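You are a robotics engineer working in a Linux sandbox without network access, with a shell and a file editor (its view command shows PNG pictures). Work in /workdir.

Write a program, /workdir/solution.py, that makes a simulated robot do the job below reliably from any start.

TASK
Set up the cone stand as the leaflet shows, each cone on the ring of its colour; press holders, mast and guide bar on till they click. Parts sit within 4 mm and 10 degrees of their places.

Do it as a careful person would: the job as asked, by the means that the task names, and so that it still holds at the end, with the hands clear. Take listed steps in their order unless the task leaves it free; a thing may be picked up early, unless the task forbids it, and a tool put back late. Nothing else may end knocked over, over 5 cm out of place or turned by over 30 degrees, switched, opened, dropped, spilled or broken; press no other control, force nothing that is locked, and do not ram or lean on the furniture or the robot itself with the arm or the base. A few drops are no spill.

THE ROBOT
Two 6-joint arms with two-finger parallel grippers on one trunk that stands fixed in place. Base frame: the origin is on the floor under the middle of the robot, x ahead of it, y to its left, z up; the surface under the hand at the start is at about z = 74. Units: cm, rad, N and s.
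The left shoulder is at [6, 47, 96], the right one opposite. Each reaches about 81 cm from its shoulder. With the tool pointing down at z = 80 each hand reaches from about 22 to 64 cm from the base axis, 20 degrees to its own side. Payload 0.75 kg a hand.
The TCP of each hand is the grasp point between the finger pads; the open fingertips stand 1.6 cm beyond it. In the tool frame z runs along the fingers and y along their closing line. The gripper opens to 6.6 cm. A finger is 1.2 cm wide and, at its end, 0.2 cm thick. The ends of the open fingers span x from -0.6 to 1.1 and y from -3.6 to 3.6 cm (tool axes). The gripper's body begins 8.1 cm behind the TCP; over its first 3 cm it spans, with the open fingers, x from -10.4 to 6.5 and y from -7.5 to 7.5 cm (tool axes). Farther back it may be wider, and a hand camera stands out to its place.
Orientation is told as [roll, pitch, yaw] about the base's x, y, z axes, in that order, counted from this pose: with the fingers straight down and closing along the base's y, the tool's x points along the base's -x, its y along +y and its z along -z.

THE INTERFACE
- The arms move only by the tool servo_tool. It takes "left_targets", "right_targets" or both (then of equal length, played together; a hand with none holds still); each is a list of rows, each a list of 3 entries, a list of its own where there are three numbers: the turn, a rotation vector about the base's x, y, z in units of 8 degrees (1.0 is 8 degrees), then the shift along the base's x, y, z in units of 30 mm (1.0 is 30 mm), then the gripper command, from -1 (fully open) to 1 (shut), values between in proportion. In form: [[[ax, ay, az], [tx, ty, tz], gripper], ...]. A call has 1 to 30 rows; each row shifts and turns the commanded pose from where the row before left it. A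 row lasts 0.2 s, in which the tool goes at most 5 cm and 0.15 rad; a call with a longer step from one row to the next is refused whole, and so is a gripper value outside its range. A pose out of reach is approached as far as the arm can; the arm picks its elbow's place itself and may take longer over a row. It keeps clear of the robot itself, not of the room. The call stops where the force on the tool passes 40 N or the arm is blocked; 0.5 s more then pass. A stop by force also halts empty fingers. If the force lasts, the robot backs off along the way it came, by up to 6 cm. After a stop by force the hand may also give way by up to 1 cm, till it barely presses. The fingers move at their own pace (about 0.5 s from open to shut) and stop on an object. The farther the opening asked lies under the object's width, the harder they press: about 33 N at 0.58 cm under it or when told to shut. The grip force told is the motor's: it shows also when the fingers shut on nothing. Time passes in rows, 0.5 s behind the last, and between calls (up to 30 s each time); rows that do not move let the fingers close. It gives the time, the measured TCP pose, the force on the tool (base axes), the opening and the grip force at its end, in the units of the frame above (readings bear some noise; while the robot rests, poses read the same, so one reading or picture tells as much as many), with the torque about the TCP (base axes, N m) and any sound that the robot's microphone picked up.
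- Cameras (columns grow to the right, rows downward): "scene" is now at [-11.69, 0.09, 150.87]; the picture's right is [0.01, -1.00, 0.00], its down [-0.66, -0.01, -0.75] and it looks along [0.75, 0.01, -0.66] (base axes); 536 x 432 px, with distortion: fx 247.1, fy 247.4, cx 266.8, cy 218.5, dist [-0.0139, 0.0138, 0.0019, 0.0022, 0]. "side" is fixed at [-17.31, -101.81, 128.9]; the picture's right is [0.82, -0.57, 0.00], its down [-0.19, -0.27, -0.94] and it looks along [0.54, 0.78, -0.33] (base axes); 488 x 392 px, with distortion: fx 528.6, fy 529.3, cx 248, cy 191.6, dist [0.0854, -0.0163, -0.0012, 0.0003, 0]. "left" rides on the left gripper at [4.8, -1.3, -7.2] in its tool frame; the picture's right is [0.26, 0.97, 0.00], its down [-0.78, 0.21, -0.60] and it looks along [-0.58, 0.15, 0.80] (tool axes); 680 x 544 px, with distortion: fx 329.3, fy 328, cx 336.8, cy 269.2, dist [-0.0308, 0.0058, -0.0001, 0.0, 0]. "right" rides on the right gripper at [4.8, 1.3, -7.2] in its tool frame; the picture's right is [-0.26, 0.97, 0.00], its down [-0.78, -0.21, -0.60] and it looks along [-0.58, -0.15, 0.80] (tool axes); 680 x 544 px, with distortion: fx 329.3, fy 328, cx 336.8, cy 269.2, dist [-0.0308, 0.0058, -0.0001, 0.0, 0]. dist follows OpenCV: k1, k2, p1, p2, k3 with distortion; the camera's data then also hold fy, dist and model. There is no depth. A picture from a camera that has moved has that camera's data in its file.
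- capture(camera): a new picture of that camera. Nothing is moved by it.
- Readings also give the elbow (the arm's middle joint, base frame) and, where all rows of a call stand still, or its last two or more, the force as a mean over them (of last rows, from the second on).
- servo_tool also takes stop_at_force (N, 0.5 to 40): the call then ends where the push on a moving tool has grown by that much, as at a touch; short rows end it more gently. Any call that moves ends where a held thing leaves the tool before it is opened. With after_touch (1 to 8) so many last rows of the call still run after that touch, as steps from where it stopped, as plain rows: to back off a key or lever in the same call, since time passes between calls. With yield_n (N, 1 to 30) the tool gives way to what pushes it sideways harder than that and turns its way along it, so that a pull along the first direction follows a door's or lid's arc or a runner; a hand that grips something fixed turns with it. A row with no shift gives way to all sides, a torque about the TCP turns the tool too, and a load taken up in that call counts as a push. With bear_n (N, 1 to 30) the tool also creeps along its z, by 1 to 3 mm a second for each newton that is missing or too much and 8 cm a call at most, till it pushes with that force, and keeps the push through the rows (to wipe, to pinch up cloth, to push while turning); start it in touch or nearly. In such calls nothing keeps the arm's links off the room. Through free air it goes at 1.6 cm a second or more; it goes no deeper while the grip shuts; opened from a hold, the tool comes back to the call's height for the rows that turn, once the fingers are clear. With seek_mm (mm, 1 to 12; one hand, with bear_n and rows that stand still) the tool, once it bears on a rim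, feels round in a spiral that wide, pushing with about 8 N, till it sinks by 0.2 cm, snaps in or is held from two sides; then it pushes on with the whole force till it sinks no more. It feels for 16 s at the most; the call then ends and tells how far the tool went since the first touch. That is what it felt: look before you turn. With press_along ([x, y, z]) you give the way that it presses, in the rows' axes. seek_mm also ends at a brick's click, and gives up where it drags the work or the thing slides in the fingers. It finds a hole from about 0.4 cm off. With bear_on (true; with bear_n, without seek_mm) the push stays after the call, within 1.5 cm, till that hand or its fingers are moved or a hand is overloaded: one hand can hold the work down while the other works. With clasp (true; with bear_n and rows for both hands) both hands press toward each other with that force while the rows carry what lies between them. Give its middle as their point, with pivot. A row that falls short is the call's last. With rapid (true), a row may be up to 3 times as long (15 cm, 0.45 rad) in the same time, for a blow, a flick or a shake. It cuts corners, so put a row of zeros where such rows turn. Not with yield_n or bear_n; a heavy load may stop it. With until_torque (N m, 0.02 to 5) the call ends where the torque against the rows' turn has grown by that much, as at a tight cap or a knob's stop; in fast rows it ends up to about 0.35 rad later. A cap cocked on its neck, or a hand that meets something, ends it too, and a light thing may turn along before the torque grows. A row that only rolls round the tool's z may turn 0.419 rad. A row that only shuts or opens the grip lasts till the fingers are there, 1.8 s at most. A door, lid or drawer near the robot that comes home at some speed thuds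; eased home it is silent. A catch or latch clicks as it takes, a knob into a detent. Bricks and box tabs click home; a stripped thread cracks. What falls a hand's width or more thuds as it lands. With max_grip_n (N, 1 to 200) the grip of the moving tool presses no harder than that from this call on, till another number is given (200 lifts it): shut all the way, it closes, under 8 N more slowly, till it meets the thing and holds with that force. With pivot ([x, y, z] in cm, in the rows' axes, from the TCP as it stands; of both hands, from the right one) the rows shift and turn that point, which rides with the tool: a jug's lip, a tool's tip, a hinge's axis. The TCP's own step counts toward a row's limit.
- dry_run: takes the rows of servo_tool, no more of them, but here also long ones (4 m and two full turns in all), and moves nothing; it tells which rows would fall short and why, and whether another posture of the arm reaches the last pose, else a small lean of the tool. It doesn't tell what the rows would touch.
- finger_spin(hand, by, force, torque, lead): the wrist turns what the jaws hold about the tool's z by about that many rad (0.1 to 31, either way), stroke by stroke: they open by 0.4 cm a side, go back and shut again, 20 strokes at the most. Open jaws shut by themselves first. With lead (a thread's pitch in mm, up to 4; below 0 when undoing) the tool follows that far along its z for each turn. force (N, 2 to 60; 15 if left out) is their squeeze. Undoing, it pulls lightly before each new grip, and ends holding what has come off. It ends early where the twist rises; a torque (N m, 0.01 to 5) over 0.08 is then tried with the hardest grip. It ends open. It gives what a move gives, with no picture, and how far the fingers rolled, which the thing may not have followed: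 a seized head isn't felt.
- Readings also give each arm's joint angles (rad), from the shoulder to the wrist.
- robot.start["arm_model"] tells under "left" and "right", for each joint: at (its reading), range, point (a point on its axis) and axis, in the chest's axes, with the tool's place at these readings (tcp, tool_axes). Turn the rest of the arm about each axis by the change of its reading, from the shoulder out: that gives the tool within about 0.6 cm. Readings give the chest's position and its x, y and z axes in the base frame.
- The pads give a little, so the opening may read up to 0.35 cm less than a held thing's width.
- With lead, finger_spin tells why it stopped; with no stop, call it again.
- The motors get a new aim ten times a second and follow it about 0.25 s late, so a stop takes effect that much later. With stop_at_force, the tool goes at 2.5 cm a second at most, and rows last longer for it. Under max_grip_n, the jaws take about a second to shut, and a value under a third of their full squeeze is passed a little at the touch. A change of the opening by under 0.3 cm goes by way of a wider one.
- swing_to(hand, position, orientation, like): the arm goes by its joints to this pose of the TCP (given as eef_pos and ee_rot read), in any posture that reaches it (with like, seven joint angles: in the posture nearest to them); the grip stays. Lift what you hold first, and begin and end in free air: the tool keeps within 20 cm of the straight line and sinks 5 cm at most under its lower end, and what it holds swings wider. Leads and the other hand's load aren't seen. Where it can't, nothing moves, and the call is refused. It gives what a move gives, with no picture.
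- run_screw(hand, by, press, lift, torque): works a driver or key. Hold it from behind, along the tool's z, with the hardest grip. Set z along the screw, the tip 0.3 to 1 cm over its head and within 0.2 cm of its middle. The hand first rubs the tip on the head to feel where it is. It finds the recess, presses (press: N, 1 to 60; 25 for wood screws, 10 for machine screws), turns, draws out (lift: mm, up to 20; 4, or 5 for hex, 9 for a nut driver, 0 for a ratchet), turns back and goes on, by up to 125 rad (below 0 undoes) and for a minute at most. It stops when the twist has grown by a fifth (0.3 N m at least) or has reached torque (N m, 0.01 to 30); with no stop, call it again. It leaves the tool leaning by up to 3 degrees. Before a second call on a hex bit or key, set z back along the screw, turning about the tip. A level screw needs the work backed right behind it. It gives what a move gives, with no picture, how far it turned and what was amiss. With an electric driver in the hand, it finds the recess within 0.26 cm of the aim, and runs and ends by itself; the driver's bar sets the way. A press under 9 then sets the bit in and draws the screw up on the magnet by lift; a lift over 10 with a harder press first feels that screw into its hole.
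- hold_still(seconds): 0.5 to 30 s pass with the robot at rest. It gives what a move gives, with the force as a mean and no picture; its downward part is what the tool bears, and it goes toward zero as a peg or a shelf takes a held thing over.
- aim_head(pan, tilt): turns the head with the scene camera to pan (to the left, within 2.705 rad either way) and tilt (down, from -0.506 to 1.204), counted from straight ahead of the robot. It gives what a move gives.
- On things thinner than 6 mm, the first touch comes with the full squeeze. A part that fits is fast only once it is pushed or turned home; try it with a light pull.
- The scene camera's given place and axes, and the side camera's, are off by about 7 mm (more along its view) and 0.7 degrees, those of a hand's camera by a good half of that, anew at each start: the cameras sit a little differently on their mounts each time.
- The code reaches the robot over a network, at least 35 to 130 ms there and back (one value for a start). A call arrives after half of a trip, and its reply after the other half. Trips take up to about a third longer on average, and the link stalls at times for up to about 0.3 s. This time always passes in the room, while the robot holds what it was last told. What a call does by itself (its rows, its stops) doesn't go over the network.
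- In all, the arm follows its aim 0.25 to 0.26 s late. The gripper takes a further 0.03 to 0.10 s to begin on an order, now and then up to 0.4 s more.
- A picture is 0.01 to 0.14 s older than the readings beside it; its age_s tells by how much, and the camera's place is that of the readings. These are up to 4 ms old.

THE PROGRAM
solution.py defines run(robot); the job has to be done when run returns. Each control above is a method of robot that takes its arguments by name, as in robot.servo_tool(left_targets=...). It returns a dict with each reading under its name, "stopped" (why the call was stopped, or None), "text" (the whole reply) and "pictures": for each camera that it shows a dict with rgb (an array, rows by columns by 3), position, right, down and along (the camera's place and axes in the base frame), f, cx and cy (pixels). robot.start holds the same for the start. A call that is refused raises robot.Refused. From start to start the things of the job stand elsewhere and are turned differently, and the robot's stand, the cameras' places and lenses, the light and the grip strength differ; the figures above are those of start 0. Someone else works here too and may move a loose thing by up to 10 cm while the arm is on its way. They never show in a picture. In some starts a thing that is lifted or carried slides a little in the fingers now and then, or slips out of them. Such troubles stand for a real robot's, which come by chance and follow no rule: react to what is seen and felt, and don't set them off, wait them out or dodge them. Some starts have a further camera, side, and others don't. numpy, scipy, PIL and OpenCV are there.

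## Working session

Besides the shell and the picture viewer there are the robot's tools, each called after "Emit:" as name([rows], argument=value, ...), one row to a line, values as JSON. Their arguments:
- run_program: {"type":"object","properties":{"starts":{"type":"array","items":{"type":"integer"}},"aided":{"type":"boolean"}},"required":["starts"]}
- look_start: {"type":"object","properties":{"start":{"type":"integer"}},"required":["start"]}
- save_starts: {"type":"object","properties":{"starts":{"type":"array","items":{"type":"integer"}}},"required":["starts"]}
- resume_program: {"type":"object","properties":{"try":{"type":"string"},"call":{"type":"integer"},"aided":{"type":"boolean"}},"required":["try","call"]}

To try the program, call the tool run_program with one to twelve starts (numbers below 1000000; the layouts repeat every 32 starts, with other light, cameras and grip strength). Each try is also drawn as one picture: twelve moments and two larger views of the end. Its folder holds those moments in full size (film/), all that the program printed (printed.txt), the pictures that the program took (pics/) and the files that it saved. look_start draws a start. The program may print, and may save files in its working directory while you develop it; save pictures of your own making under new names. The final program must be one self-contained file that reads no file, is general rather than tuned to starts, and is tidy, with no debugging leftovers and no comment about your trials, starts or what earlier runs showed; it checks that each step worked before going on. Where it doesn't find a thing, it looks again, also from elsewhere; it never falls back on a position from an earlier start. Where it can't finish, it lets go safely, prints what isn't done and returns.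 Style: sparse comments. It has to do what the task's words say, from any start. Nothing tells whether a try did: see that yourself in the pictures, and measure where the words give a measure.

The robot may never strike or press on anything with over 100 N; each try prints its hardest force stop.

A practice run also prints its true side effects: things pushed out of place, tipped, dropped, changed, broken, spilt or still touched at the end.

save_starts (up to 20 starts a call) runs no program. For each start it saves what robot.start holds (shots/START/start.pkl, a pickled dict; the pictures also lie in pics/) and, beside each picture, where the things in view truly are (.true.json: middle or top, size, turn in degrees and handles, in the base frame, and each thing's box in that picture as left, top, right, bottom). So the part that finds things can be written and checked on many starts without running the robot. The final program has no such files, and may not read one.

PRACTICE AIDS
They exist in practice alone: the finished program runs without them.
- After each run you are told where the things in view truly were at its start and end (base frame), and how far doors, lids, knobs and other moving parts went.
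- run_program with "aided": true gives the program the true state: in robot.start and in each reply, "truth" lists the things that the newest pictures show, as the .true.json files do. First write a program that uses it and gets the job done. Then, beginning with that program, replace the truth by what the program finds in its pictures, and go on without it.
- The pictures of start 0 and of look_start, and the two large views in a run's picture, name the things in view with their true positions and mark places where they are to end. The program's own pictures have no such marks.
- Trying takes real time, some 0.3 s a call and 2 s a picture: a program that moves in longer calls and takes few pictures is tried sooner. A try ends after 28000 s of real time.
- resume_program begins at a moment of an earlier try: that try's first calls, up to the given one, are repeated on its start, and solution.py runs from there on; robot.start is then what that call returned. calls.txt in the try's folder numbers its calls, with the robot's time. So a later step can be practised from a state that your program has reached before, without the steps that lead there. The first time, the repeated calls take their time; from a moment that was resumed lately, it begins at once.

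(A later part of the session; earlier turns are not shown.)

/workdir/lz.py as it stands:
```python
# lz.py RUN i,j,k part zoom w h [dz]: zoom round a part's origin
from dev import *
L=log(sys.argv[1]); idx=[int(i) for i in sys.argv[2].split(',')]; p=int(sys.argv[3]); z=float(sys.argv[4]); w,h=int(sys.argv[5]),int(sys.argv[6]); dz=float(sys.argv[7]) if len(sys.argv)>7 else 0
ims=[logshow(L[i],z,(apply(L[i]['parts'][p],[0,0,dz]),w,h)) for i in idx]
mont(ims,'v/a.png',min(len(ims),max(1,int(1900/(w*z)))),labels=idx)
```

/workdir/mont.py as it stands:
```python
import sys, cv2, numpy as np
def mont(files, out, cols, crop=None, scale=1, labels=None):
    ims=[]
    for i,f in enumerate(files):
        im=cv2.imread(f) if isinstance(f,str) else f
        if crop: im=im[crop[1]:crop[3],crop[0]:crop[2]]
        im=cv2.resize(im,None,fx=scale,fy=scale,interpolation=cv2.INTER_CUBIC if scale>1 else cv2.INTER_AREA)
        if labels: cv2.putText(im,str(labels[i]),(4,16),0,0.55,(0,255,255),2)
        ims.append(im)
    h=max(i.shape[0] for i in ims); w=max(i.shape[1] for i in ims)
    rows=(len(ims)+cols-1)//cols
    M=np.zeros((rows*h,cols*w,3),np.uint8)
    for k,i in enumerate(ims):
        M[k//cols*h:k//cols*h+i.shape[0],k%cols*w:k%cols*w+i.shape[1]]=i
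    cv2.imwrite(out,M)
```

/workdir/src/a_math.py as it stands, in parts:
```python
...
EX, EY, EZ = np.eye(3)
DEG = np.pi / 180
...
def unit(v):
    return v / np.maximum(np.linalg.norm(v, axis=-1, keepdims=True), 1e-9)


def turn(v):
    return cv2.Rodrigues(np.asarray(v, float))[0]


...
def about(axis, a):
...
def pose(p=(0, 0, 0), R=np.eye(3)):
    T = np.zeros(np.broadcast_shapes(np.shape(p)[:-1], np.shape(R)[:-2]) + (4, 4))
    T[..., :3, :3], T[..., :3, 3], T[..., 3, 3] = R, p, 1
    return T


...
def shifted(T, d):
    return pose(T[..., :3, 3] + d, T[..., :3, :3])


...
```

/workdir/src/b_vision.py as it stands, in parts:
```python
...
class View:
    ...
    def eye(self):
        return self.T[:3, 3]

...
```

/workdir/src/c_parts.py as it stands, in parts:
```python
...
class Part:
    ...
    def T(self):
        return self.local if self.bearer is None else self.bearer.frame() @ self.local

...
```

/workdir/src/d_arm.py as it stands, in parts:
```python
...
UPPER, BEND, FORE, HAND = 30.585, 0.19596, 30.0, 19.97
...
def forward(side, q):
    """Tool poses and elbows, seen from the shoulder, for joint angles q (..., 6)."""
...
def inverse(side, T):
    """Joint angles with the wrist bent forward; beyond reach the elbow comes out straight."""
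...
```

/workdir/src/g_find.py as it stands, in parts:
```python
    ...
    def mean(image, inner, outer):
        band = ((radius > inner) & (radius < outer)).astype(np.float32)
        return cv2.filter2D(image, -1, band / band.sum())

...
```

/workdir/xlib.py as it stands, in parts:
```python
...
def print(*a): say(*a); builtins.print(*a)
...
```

View /workdir/v/a.png

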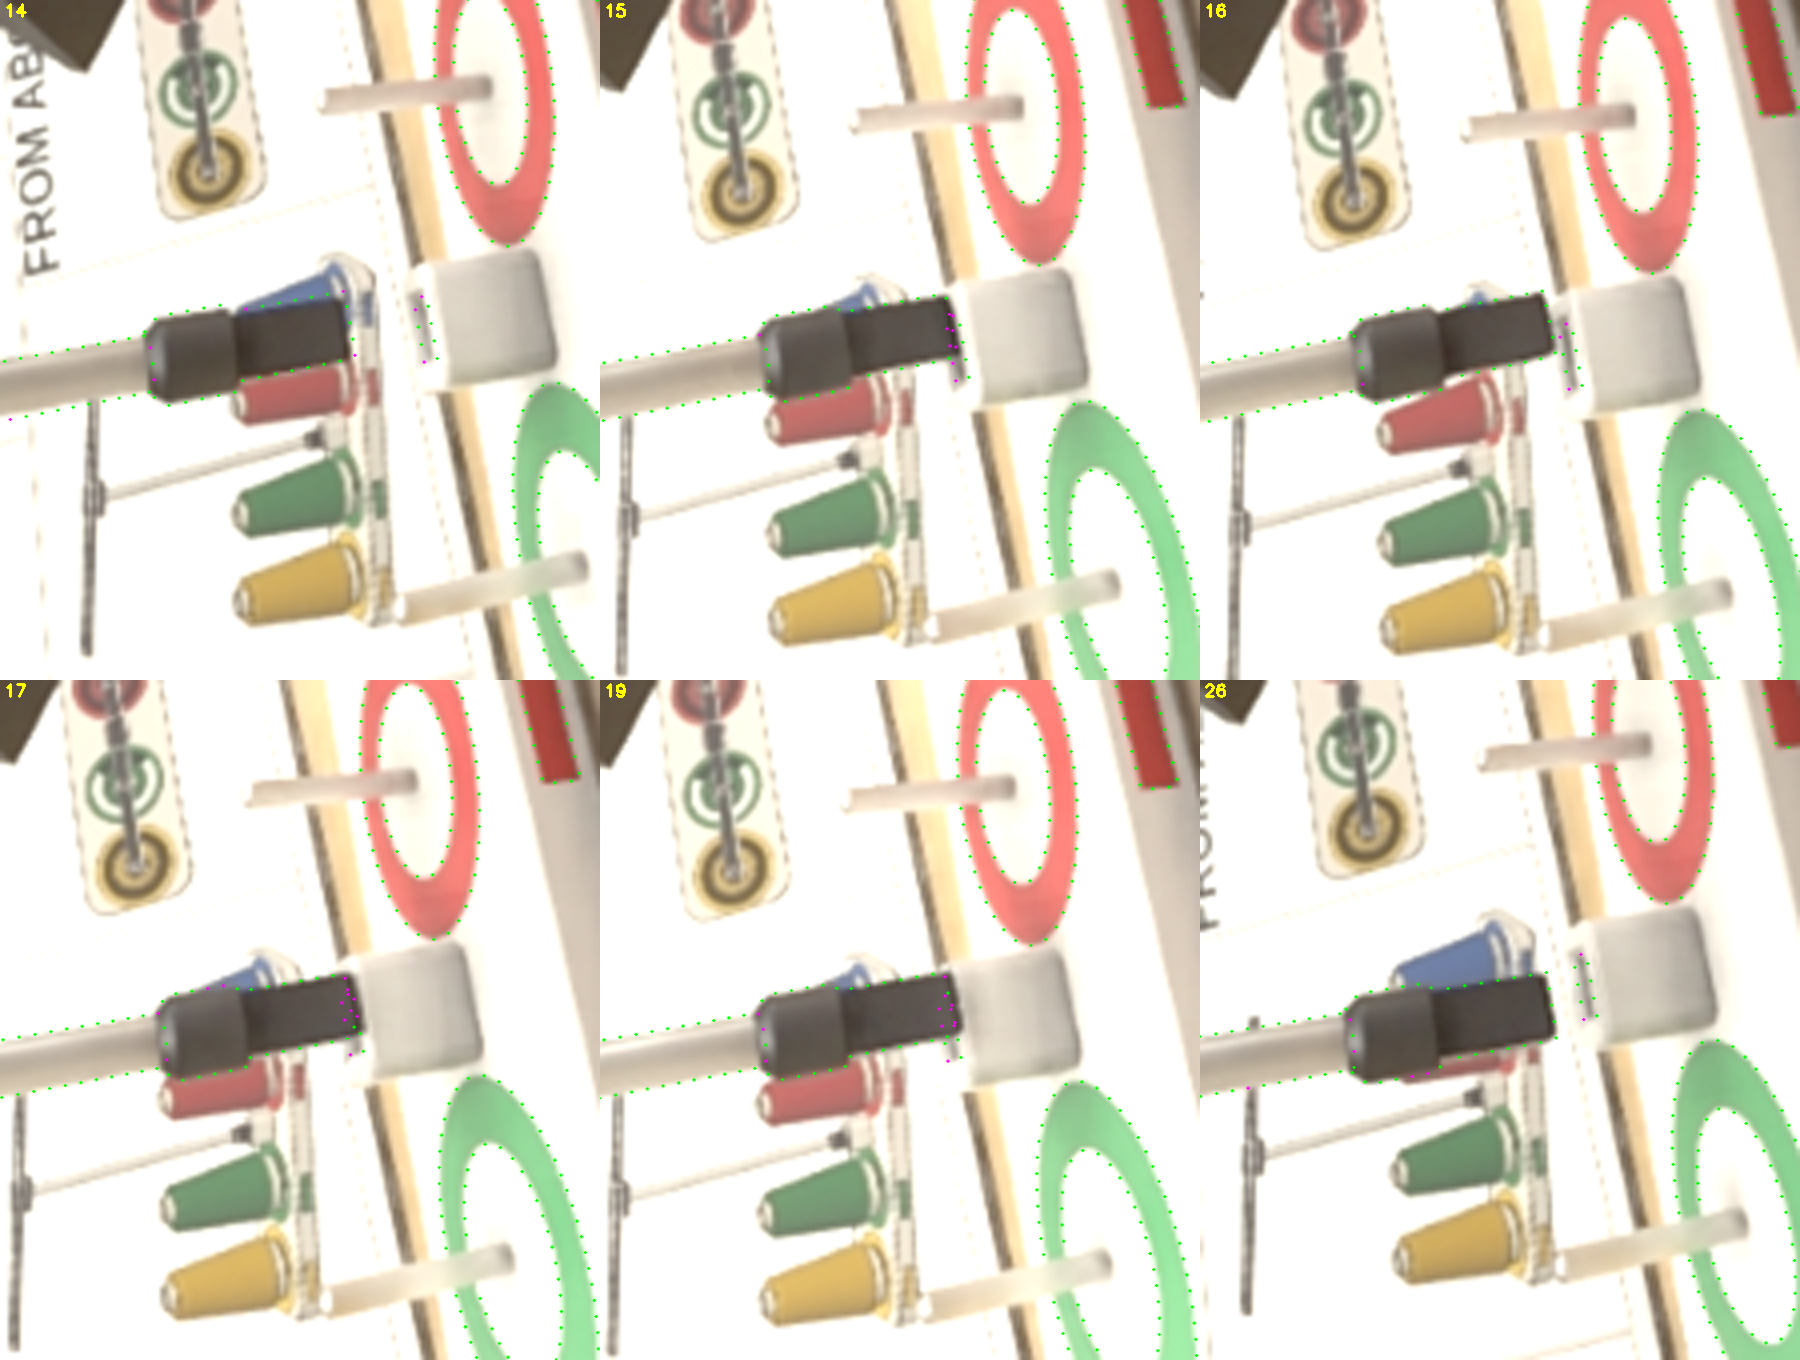

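```bash
cd /workdir
cat > m1.py <<'EOF'
from dev import *
for run in sys.argv[1:]:
    M=pickle.load(open(f'runs/{run}/moves.pkl','rb'))
    print(run,len(M))
    for side in (1,-1):
        S=[m for m in M if m['side']==side]
        for a,b in zip(S,S[1:]):
            if np.abs(b['q']-a['q']).max()<3*DEG:
                print(side,b['call'],'dq',np.degrees(b['q']-a['q']),'miss',np.degrees(b['miss']),''.join('-0+'[int(w)+1] for w in b['way']))
        print('play',np.degrees(S[-1]['play']),'sag',np.degrees(S[-1]['sag']))
        A=np.array([np.degrees(m['miss']) for m in S]); print('rms',np.sqrt((A**2).mean(0)))
EOF
python3 m1.py 021_start0 021_start14 2>&1 | cut -c1-170 | tail -60
```

```text
021_start0 44
1 32 dq [ 0.32  1.43 -0.4   0.07 -1.49  0.12] miss [-0.11  0.12  0.02  0.02 -0.23 -0.04] ++-0-0
1 42 dq [ 0.06 -0.02 -0.06 -0.01 -0.15  0.48] miss [-0.07 -0.02  0.52  0.32 -0.15 -0.21] +0--0+
1 65 dq [ 1.19  1.11 -1.93  0.52 -1.13  0.65] miss [ 0.04 -0.03 -0.   -0.19 -0.23  0.08] ++-+-+
1 78 dq [-0.   -0.05 -0.89  0.89 -0.69 -0.79] miss [ 0.01  0.16 -0.31 -0.03 -0.25  0.35] 0--+--
1 79 dq [-0.08 -0.01  0.71 -0.74  0.14  1.06] miss [ 0.03  0.2   0.28 -0.35  0.11  0.64] --+-0+
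1 80 dq [-0.02  0.01 -0.43  1.12 -0.18 -1.46] miss [ 0.03  0.27 -0.12  0.49  0.17 -0.66] ---+--
play [0.17 0.75 0.43 0.12 0.21 0.16] sag [-0.03  0.75  0.54  0.68 -0.47 -0.35]
rms [0.13 0.42 0.45 0.46 0.47 0.42]
-1 54 dq [ 0.52  2.45 -2.34 -1.2  -0.22  1.66] miss [ 0.08  0.07 -0.38 -0.94  0.24  0.95] ++-0-+
play [0.17 0.31 0.43 0.14 0.02 0.1 ] sag [ 0.14  0.69  0.36 -0.01 -0.02  0.09]
rms [0.28 0.5  0.43 0.69 0.44 0.58]
021_start14 62
1 35 dq [-0.51  1.95 -1.39  0.6  -0.76 -0.72] miss [-0.06  0.06 -0.2   0.58  0.21 -0.64] -+-0-0
1 47 dq [-0.12 -0.   -1.32  0.41  1.47 -0.57] miss [ 0.19  0.02 -0.48 -0.18  0.59  0.13] -0-++-
1 48 dq [-0.26  0.12  0.17  0.89 -0.   -0.92] miss [-0.05 -0.02  0.1   0.45  0.21 -0.4 ] -+++--
1 49 dq [-0.04  0.75 -1.34  0.3   0.55 -0.39] miss [-0.01  0.36 -0.39  0.29 -0.02 -0.37] -+-0+0
1 57 dq [ 0.29  0.   -0.98 -1.17  0.69  1.25] miss [-0.05 -0.1  -0.05  0.05 -0.07 -0.11] ++--++
1 65 dq [-0.21 -0.09 -0.5  -1.14  0.78  0.86] miss [-0.06  0.04  0.08 -0.8   0.06  0.54] ----++
1 66 dq [ 0.33  0.07 -0.27 -1.16  0.16  1.24] miss [ 0.1  -0.09  0.36 -0.04 -0.23  0.02] ++--++
1 67 dq [ 0.01  0.02 -0.15 -1.21  0.08  1.42] miss [ 0.11 -0.12  0.36 -1.15 -0.29  1.38] -+-0+0
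1 90 dq [ 0.19  0.44 -0.37  1.5  -0.28 -1.55] miss [ 0.02 -0.02 -0.09  1.07 -0.05 -1.17] ++-+--
1 98 dq [ 0.44 -0.28  0.57 -2.35 -0.39  2.41] miss [ 0.22  0.13 -0.   -4.37 -0.23  4.35] +-++--
1 113 dq [ 0.4   1.37 -0.19  0.17 -1.43 -0.07] miss [ 0.15 -0.2   0.34 -0.34 -0.32  0.35] ++-+--
play [0.15 0.47 0.17 0.33 0.31 0.26] sag [-0.19  0.84  0.11  0.    0.47 -0.16]
rms [0.19 0.33 0.31 1.53 0.4  1.56]
-1 25 dq [ 0.01  2.04 -1.5   0.09 -0.5  -0.04] miss [-0.18  0.06 -0.13 -0.15  0.28  0.18] ++-0-0
-1 122 dq [ 0.51  1.77 -1.32  0.22 -0.81 -0.02] miss [-0.17  0.28 -0.38 -0.08 -0.09  0.04] ++-+-0
-1 123 dq [ 0.12  0.    1.32 -0.03 -0.12 -0.05] miss [-0.05  0.28  0.94 -0.11 -0.21 -0.01] +-+000
-1 124 dq [ 0.05 -0.   -0.97  0.15  0.27 -0.33] miss [-0.    0.28 -0.03  0.04  0.06 -0.34] +--0+0
-1 134 dq [-0.12  1.1   1.57  1.18 -0.03  1.19] miss [ 0.04  0.21  0.42  0.17 -0.23 -0.4 ] -+++0+
-1 135 dq [ 0.01 -0.02 -0.83 -0.72  0.36  0.87] miss [ 0.07  0.02 -0.08 -0.56 -0.1   0.21] -0--++
play [0.14 0.72 0.17 0.11 0.07 0.2 ] sag [-0.04  1.26  0.78 -0.2  -0.09 -0.04]
rms [0.2  0.42 0.36 0.44 0.28 0.39]
```

```bash
cd /workdir && cat > m2.py <<'EOF'
from dev import *
for run in sys.argv[1:]:
    M=pickle.load(open(f'runs/{run}/moves.pkl','rb'))
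    for side in (1,-1):
        S=[m for m in M if m['side']==side and m['resets']==0]
        sh=np.array([-0.01+5.99,-47.*side,96])
        Q=np.array([m['q'] for m in S]); W=np.array([m['way'] for m in S])
        C=np.array([inverse(side,shifted(m['cmd'],-sh)) for m in S])
        R=np.degrees(Q-C-W*np.array([m['play'] for m in S]))
        print(run,side,len(S),'of',sum(m['side']==side for m in M))
        f=Q[:,1]+Q[:,2]; T,el=forward(side,Q); rad=lambda p:np.hypot(p[:,0],p[:,1])
        wr=T[:,:3,3]-HAND*T[:,:3,2]; com=wr+10*T[:,:3,2]
        g={1:(rad(com)*.6+rad(el)*.4*np.sign(Q[:,1]+BEND))/40,2:(rad(com)-rad(el)*np.sign(Q[:,1]+BEND))/35,4:np.array([np.cross(t[:3,2],EZ)@(t[:3,:3]@about(2,-side*q[5])@EY) for t,q in zip(T,Q)]),3:np.array([np.cross(t[:3,2],EZ)@unit(w-e) for t,w,e in zip(T,wr,el)])}
        for j in range(6):
            k=W[:,j]!=0
            if j in (3,5): k&=Q[:,4]>.6
            A=np.c_[np.ones(len(S)),-W[:,j]]
            x=np.linalg.lstsq(A[k],R[k,j],rcond=None)[0]; s=f'  j{j} n{k.sum()} sag,play {x} rms {np.std(R[k,j]-A[k]@x):.2f}'
            if j in g:
                A=np.c_[A,g[j],-W[:,j]*np.abs(g[j])]; x=np.linalg.lstsq(A[k],R[k,j],rcond=None)[0]; s+=f' | with load {x} rms {np.std(R[k,j]-A[k]@x):.2f} g {g[j].min():.2f}..{g[j].max():.2f}'
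            print(s)
EOF
python3 m2.py 021_start0 021_start14 2>&1 | cut -c1-170 | tail -60
```

```text
021_start0 1 28 of 28
  j0 n25 sag,play [-0.01  0.06] rms 0.22
  j1 n27 sag,play [1.05 0.72] rms 0.90 | with load [-3.83  3.68  4.84 -2.38] rms 0.45 g 0.35..1.26
  j2 n27 sag,play [-0.79  0.51] rms 1.11 | with load [ 5.68  2.13 -7.01 -1.81] rms 0.94 g 0.78..1.05
  j3 n24 sag,play [0.46 0.42] rms 1.03 | with load [ 0.64  0.43 -1.69 -0.72] rms 0.76 g -0.45..0.85
  j4 n25 sag,play [0.42 0.12] rms 0.65 | with load [ 0.47  0.19 -0.57 -0.09] rms 0.62 g -0.27..0.76
  j5 n26 sag,play [0.01 0.26] rms 1.14
021_start0 -1 16 of 16
  j0 n15 sag,play [-0.22 -0.1 ] rms 0.54
  j1 n16 sag,play [0.05 0.87] rms 0.44 | with load [-0.04  0.59  0.21  0.4 ] rms 0.41 g 0.35..1.18
  j2 n16 sag,play [-0.17  0.61] rms 1.17 | with load [ 5.29  1.35 -6.05 -0.8 ] rms 1.08 g 0.76..1.05
  j3 n13 sag,play [0.25 0.44] rms 1.71 | with load [ 0.39  0.98  3.27 -3.7 ] rms 1.49 g -0.42..0.57
  j4 n16 sag,play [ 0.8  -0.27] rms 1.32 | with load [-0.3  -0.26 -5.42  1.42] rms 0.93 g -0.50..0.23
  j5 n15 sag,play [ 0.07 -0.43] rms 1.79
021_start14 1 39 of 39
  j0 n37 sag,play [-0.33  0.1 ] rms 0.23
  j1 n38 sag,play [0.56 0.69] rms 0.45 | with load [-0.21  0.34  0.81  0.44] rms 0.30 g 0.36..1.25
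  j2 n39 sag,play [0.25 0.41] rms 0.67 | with load [-2.69  0.8   2.96 -0.38] rms 0.60 g 0.77..1.10
  j3 n13 sag,play [0.98 0.12] rms 0.43 | with load [ 1.14 -0.06 -1.53  0.51] rms 0.31 g -0.15..0.48
  j4 n39 sag,play [0.69 0.16] rms 0.82 | with load [0.88 0.15 0.45 0.09] rms 0.80 g -0.86..0.82
  j5 n16 sag,play [-0.79 -0.09] rms 0.44
021_start14 -1 23 of 23
  j0 n22 sag,play [-0.12 -0.12] rms 0.42
  j1 n22 sag,play [0.1 0.7] rms 0.30 | with load [-0.08  0.78  0.19 -0.05] rms 0.30 g 0.35..1.12
  j2 n23 sag,play [0.51 0.91] rms 0.60 | with load [-18.29  22.17  20.3  -23.13] rms 0.40 g 0.71..0.96
  j3 n18 sag,play [-0.19  0.58] rms 1.14 | with load [ 0.3   0.39  2.24 -0.45] rms 0.88 g -0.75..0.73
  j4 n21 sag,play [-0.13  0.06] rms 0.70 | with load [-0.35  0.16 -1.66 -0.25] rms 0.62 g -0.26..0.63
  j5 n19 sag,play [ 0.07 -0.33] rms 0.96
```

```bash
cd /workdir && cat > m3.py <<'EOF'
from dev import *
from scipy.optimize import least_squares
for run in sys.argv[1:]:
    M=pickle.load(open(f'runs/{run}/moves.pkl','rb'))
    for side in (1,-1):
        S=[m for m in M if m['side']==side and m['resets']==0]
        sh=np.array([-0.01+5.99,-47.*side,96])
        Q=np.array([m['q'] for m in S]); W=np.array([m['way'] for m in S]); P=np.array([m['play'] for m in S]); CM=np.array([shifted(m['cmd'],-sh) for m in S])
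        T,el=forward(side,Q); rad=lambda p:np.hypot(p[:,0],p[:,1])
        wr=T[:,:3,3]-HAND*T[:,:3,2]; com=wr+10*T[:,:3,2]
        G=np.zeros_like(Q); G[:,1]=(rad(com)*.6+rad(el)*.4*np.sign(Q[:,1]+BEND))/40; G[:,2]=(rad(com)-rad(el)*np.sign(Q[:,1]+BEND))/35
        G[:,4]=[np.cross(t[:3,2],EZ)@(t[:3,:3]@about(2,-side*q[5])@EY) for t,q in zip(T,Q)]; G[:,3]=[side*np.cross(t[:3,2],EZ)@unit(w-e) for t,w,e in zip(T,wr,el)]
        use=(W!=0); use[:,[3,5]]&=(Q[:,4]>.6)[:,None]
        for load in (0,1):
            def res(x):
                C=inverse(side,pose(CM[:,:3,3]+x[:3],CM[:,:3,:3]@turn(x[3:6]*DEG)))
                return (np.degrees(Q-C-W*P)-x[6:12]+W*x[12:18]-load*(G*x[18:24]-W*np.abs(G)*x[24:30]))*use
            x=least_squares(lambda x:np.r_[res(x).ravel(),x*.15],np.zeros(30)).x; r=res(x)
            print(run,side,len(S),'off',x[:6],'rms',np.sqrt((r**2).sum(0)/use.sum(0)))
            print('     sag',x[6:12],'play',x[12:18])
            if load: print('     gsag',x[18:24],'gplay',x[24:])
EOF
python3 m3.py 021_start0 021_start14 2>&1 | cut -c1-170 | tail -60
```

```text
021_start0 1 28 off [ 0.16  0.22  0.53 -0.62 -0.81  0.  ] rms [0.1  0.39 0.23 0.29 0.19 0.23]
     sag [-0.12  0.78  0.69 -0.08 -0.05  0.  ] play [0.11 0.7  0.56 0.31 0.07 0.19]
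021_start0 1 28 off [ 0.18  0.14  0.53 -0.63 -0.83  0.03] rms [0.09 0.17 0.18 0.18 0.14 0.21]
     sag [-0.02 -0.37  0.33  0.05  0.    0.04] play [0.14 0.8  1.21 0.1  0.01 0.2 ]
     gsag [-0.    1.32  0.24 -0.55 -0.38 -0.  ] gplay [ 0.    0.08 -0.74  0.32  0.29  0.  ]
021_start0 -1 16 off [-0.17 -0.05  1.04  0.97 -0.86  0.08] rms [0.13 0.33 0.13 0.18 0.18 0.28]
     sag [-0.16  1.06  0.27  0.08  0.06 -0.08] play [0.15 0.58 0.42 0.19 0.16 0.02]
021_start0 -1 16 off [ 0.01  0.04  1.05  1.02 -0.79 -0.03] rms [0.11 0.09 0.12 0.13 0.07 0.26]
     sag [ 0.07  0.01  0.48  0.   -0.12  0.03] play [ 0.15  0.25  0.45  0.18  0.03 -0.01]
     gsag [-0.    1.21  0.06 -0.38 -0.58 -0.  ] gplay [-0.    0.64 -0.07 -0.16  0.48  0.  ]
021_start14 1 39 off [-0.18  0.12  0.64 -0.74 -0.61 -0.15] rms [0.1  0.4  0.27 0.11 0.25 0.15]
     sag [-0.29  1.15  0.28  0.08  0.32 -0.15] play [0.14 0.71 0.43 0.19 0.11 0.03]
021_start14 1 39 off [-0.1  -0.05  0.66 -0.75 -0.63 -0.01] rms [0.09 0.2  0.22 0.1  0.22 0.17]
     sag [-0.07  0.06  0.5  -0.02  0.15 -0.01] play [ 0.16  0.47 -0.38  0.2   0.15  0.07]
     gsag [ 0.    1.24 -0.41  0.02 -0.45  0.  ] gplay [-0.    0.32  0.75 -0.01 -0.13  0.  ]
021_start14 -1 23 off [-0.13 -0.05  0.74  0.89 -0.76  0.17] rms [0.11 0.35 0.23 0.16 0.13 0.18]
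     sag [-0.2   1.07  0.53 -0.03  0.   -0.17] play [0.1  0.61 0.4  0.18 0.1  0.13]
021_start14 -1 23 off [-0.09  0.03  0.73  0.92 -0.69  0.08] rms [0.1  0.17 0.2  0.12 0.1  0.17]
     sag [-0.06 -0.36  0.49 -0.04 -0.02 -0.08] play [0.13 0.98 1.17 0.19 0.15 0.14]
     gsag [ 0.    1.57 -0.06 -0.39 -0.27 -0.  ] gplay [-0.   -0.18 -0.93 -0.14 -0.08  0.  ]
```

```bash
cd /workdir && cat > m4.py <<'EOF'
from dev import *
from scipy.optimize import least_squares
import glob
D=[]
for f in [f for r in sys.argv[1:] for f in glob.glob(f'runs/{r}*/moves.pkl')]:
    M=pickle.load(open(f,'rb'))
    for side in (1,-1):
        S=[m for m in M if m['side']==side and m['resets']==0]
        if len(S)<8: continue
        sh=np.array([-0.01+5.99,-47.*side,96])
        Q=np.array([m['q'] for m in S]); W=np.array([m['way'] for m in S]); P=np.array([m['play'] for m in S]); CM=np.array([shifted(m['cmd'],-sh) for m in S])
        def height(q):
            T,el=forward(side,q); return T[:,2,3]-10*T[:,2,2]+K*el[:,2]
        use=(W!=0); use[:,[3,5]]&=(Q[:,4]>.6)[:,None]
        D.append((side,Q,W,P,CM,use,np.array([{None:0}.get(m['load'],1 if 'cone' in str(m['load']) else 0) for m in S])))
for K in (0,.5,1):
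  for gp in (0,1):
    def res(x):
        out=[]
        for i,(side,Q,W,P,CM,use,ld) in enumerate(D):
            def height(q):
                T,el=forward(side,q); return T[:,2,3]-10*T[:,2,2]+K*el[:,2]
            G=np.stack([(height(Q)-height(Q+1e-4*e))*1e4 for e in np.eye(6)],1)/[1,50,30,10,10,1]
            o=x[30+6*i:36+6*i]
            C=inverse(side,pose(CM[:,:3,3]+o[:3],CM[:,:3,:3]@turn(o[3:6]*DEG)))
            out.append((np.degrees(Q-C-W*P)-x[:6]+W*x[6:12]-(G*x[12:18]-gp*W*np.abs(G)*x[18:24])-ld[:,None]*G*x[24:30])*use)
        return np.concatenate(out)
    x=least_squares(lambda x:np.r_[res(x).ravel(),x*.15],np.zeros(30+6*len(D))).x; r=res(x); use=np.concatenate([d[5] for d in D])
    print(K,gp,'rms',np.sqrt((r**2).sum(0)/use.sum(0)),'sag',x[:6],'play',x[6:12]); print('      gsag',x[12:18],'gplay',x[18:24],'cone',x[24:30])
print(x[30:].reshape(-1,6))
EOF
python3 m4.py 021 2>&1 | cut -c1-170 | tail -60
```

```text
0 0 rms [0.1  0.2  0.22 0.17 0.17 0.23] sag [-0.02 -0.69  0.53 -0.02 -0.    0.01] play [0.14 0.82 0.41 0.18 0.11 0.12]
      gsag [ 0.    1.7  -0.08  0.55  0.32 -0.  ] gplay [-0.  0. -0. -0.  0. -0.] cone [ 0. -0.  0. -0.  0. -0.]
0 1 rms [0.1  0.2  0.22 0.17 0.17 0.23] sag [-0.01 -0.33  0.46 -0.01 -0.01  0.01] play [0.14 0.37 0.42 0.15 0.13 0.12]
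      gsag [ 0.    1.39 -0.01  0.51  0.31 -0.  ] gplay [ 0.    0.41 -0.01  0.09 -0.05 -0.  ] cone [-0.  0.  0.  0. -0. -0.]
0.5 0 rms [0.1  0.2  0.22 0.17 0.17 0.23] sag [-0.01 -0.4   0.48 -0.02 -0.01  0.01] play [0.14 0.83 0.4  0.18 0.11 0.12]
      gsag [-0.    1.2  -0.03  0.54  0.31  0.  ] gplay [-0. -0.  0. -0. -0. -0.] cone [-0.  0.  0.  0. -0.  0.]
0.5 1 rms [0.1  0.19 0.22 0.17 0.17 0.23] sag [-0.01 -0.09  0.44 -0.02 -0.02  0.01] play [0.14 0.47 0.4  0.15 0.13 0.12]
      gsag [-0.    0.99  0.02  0.51  0.31 -0.  ] gplay [-0.    0.27  0.    0.09 -0.05  0.  ] cone [-0.  0. -0. -0.  0.  0.]
1 0 rms [0.1  0.2  0.22 0.17 0.17 0.23] sag [-0.01 -0.23  0.45 -0.02 -0.01  0.01] play [0.14 0.83 0.4  0.18 0.11 0.12]
      gsag [-0.    0.92 -0.    0.54  0.31  0.  ] gplay [-0. -0. -0. -0. -0. -0.] cone [-0.  0. -0. -0.  0.  0.]
1 1 rms [0.1  0.19 0.22 0.17 0.17 0.23] sag [-0.01  0.05  0.42 -0.02 -0.02  0.01] play [0.14 0.51 0.39 0.15 0.13 0.12]
      gsag [-0.    0.76  0.04  0.5   0.3   0.  ] gplay [ 0.    0.21  0.01  0.09 -0.05  0.  ] cone [ 0. -0.  0. -0.  0. -0.]
[[-0.04 -0.01  0.72 -0.82 -0.6  -0.  ]
 [-0.05  0.05  0.69  0.91 -0.67  0.12]
 [ 0.14  0.12  0.6  -0.66 -0.85  0.1 ]
 [-0.01  0.02  1.02  1.04 -0.81 -0.03]]
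```

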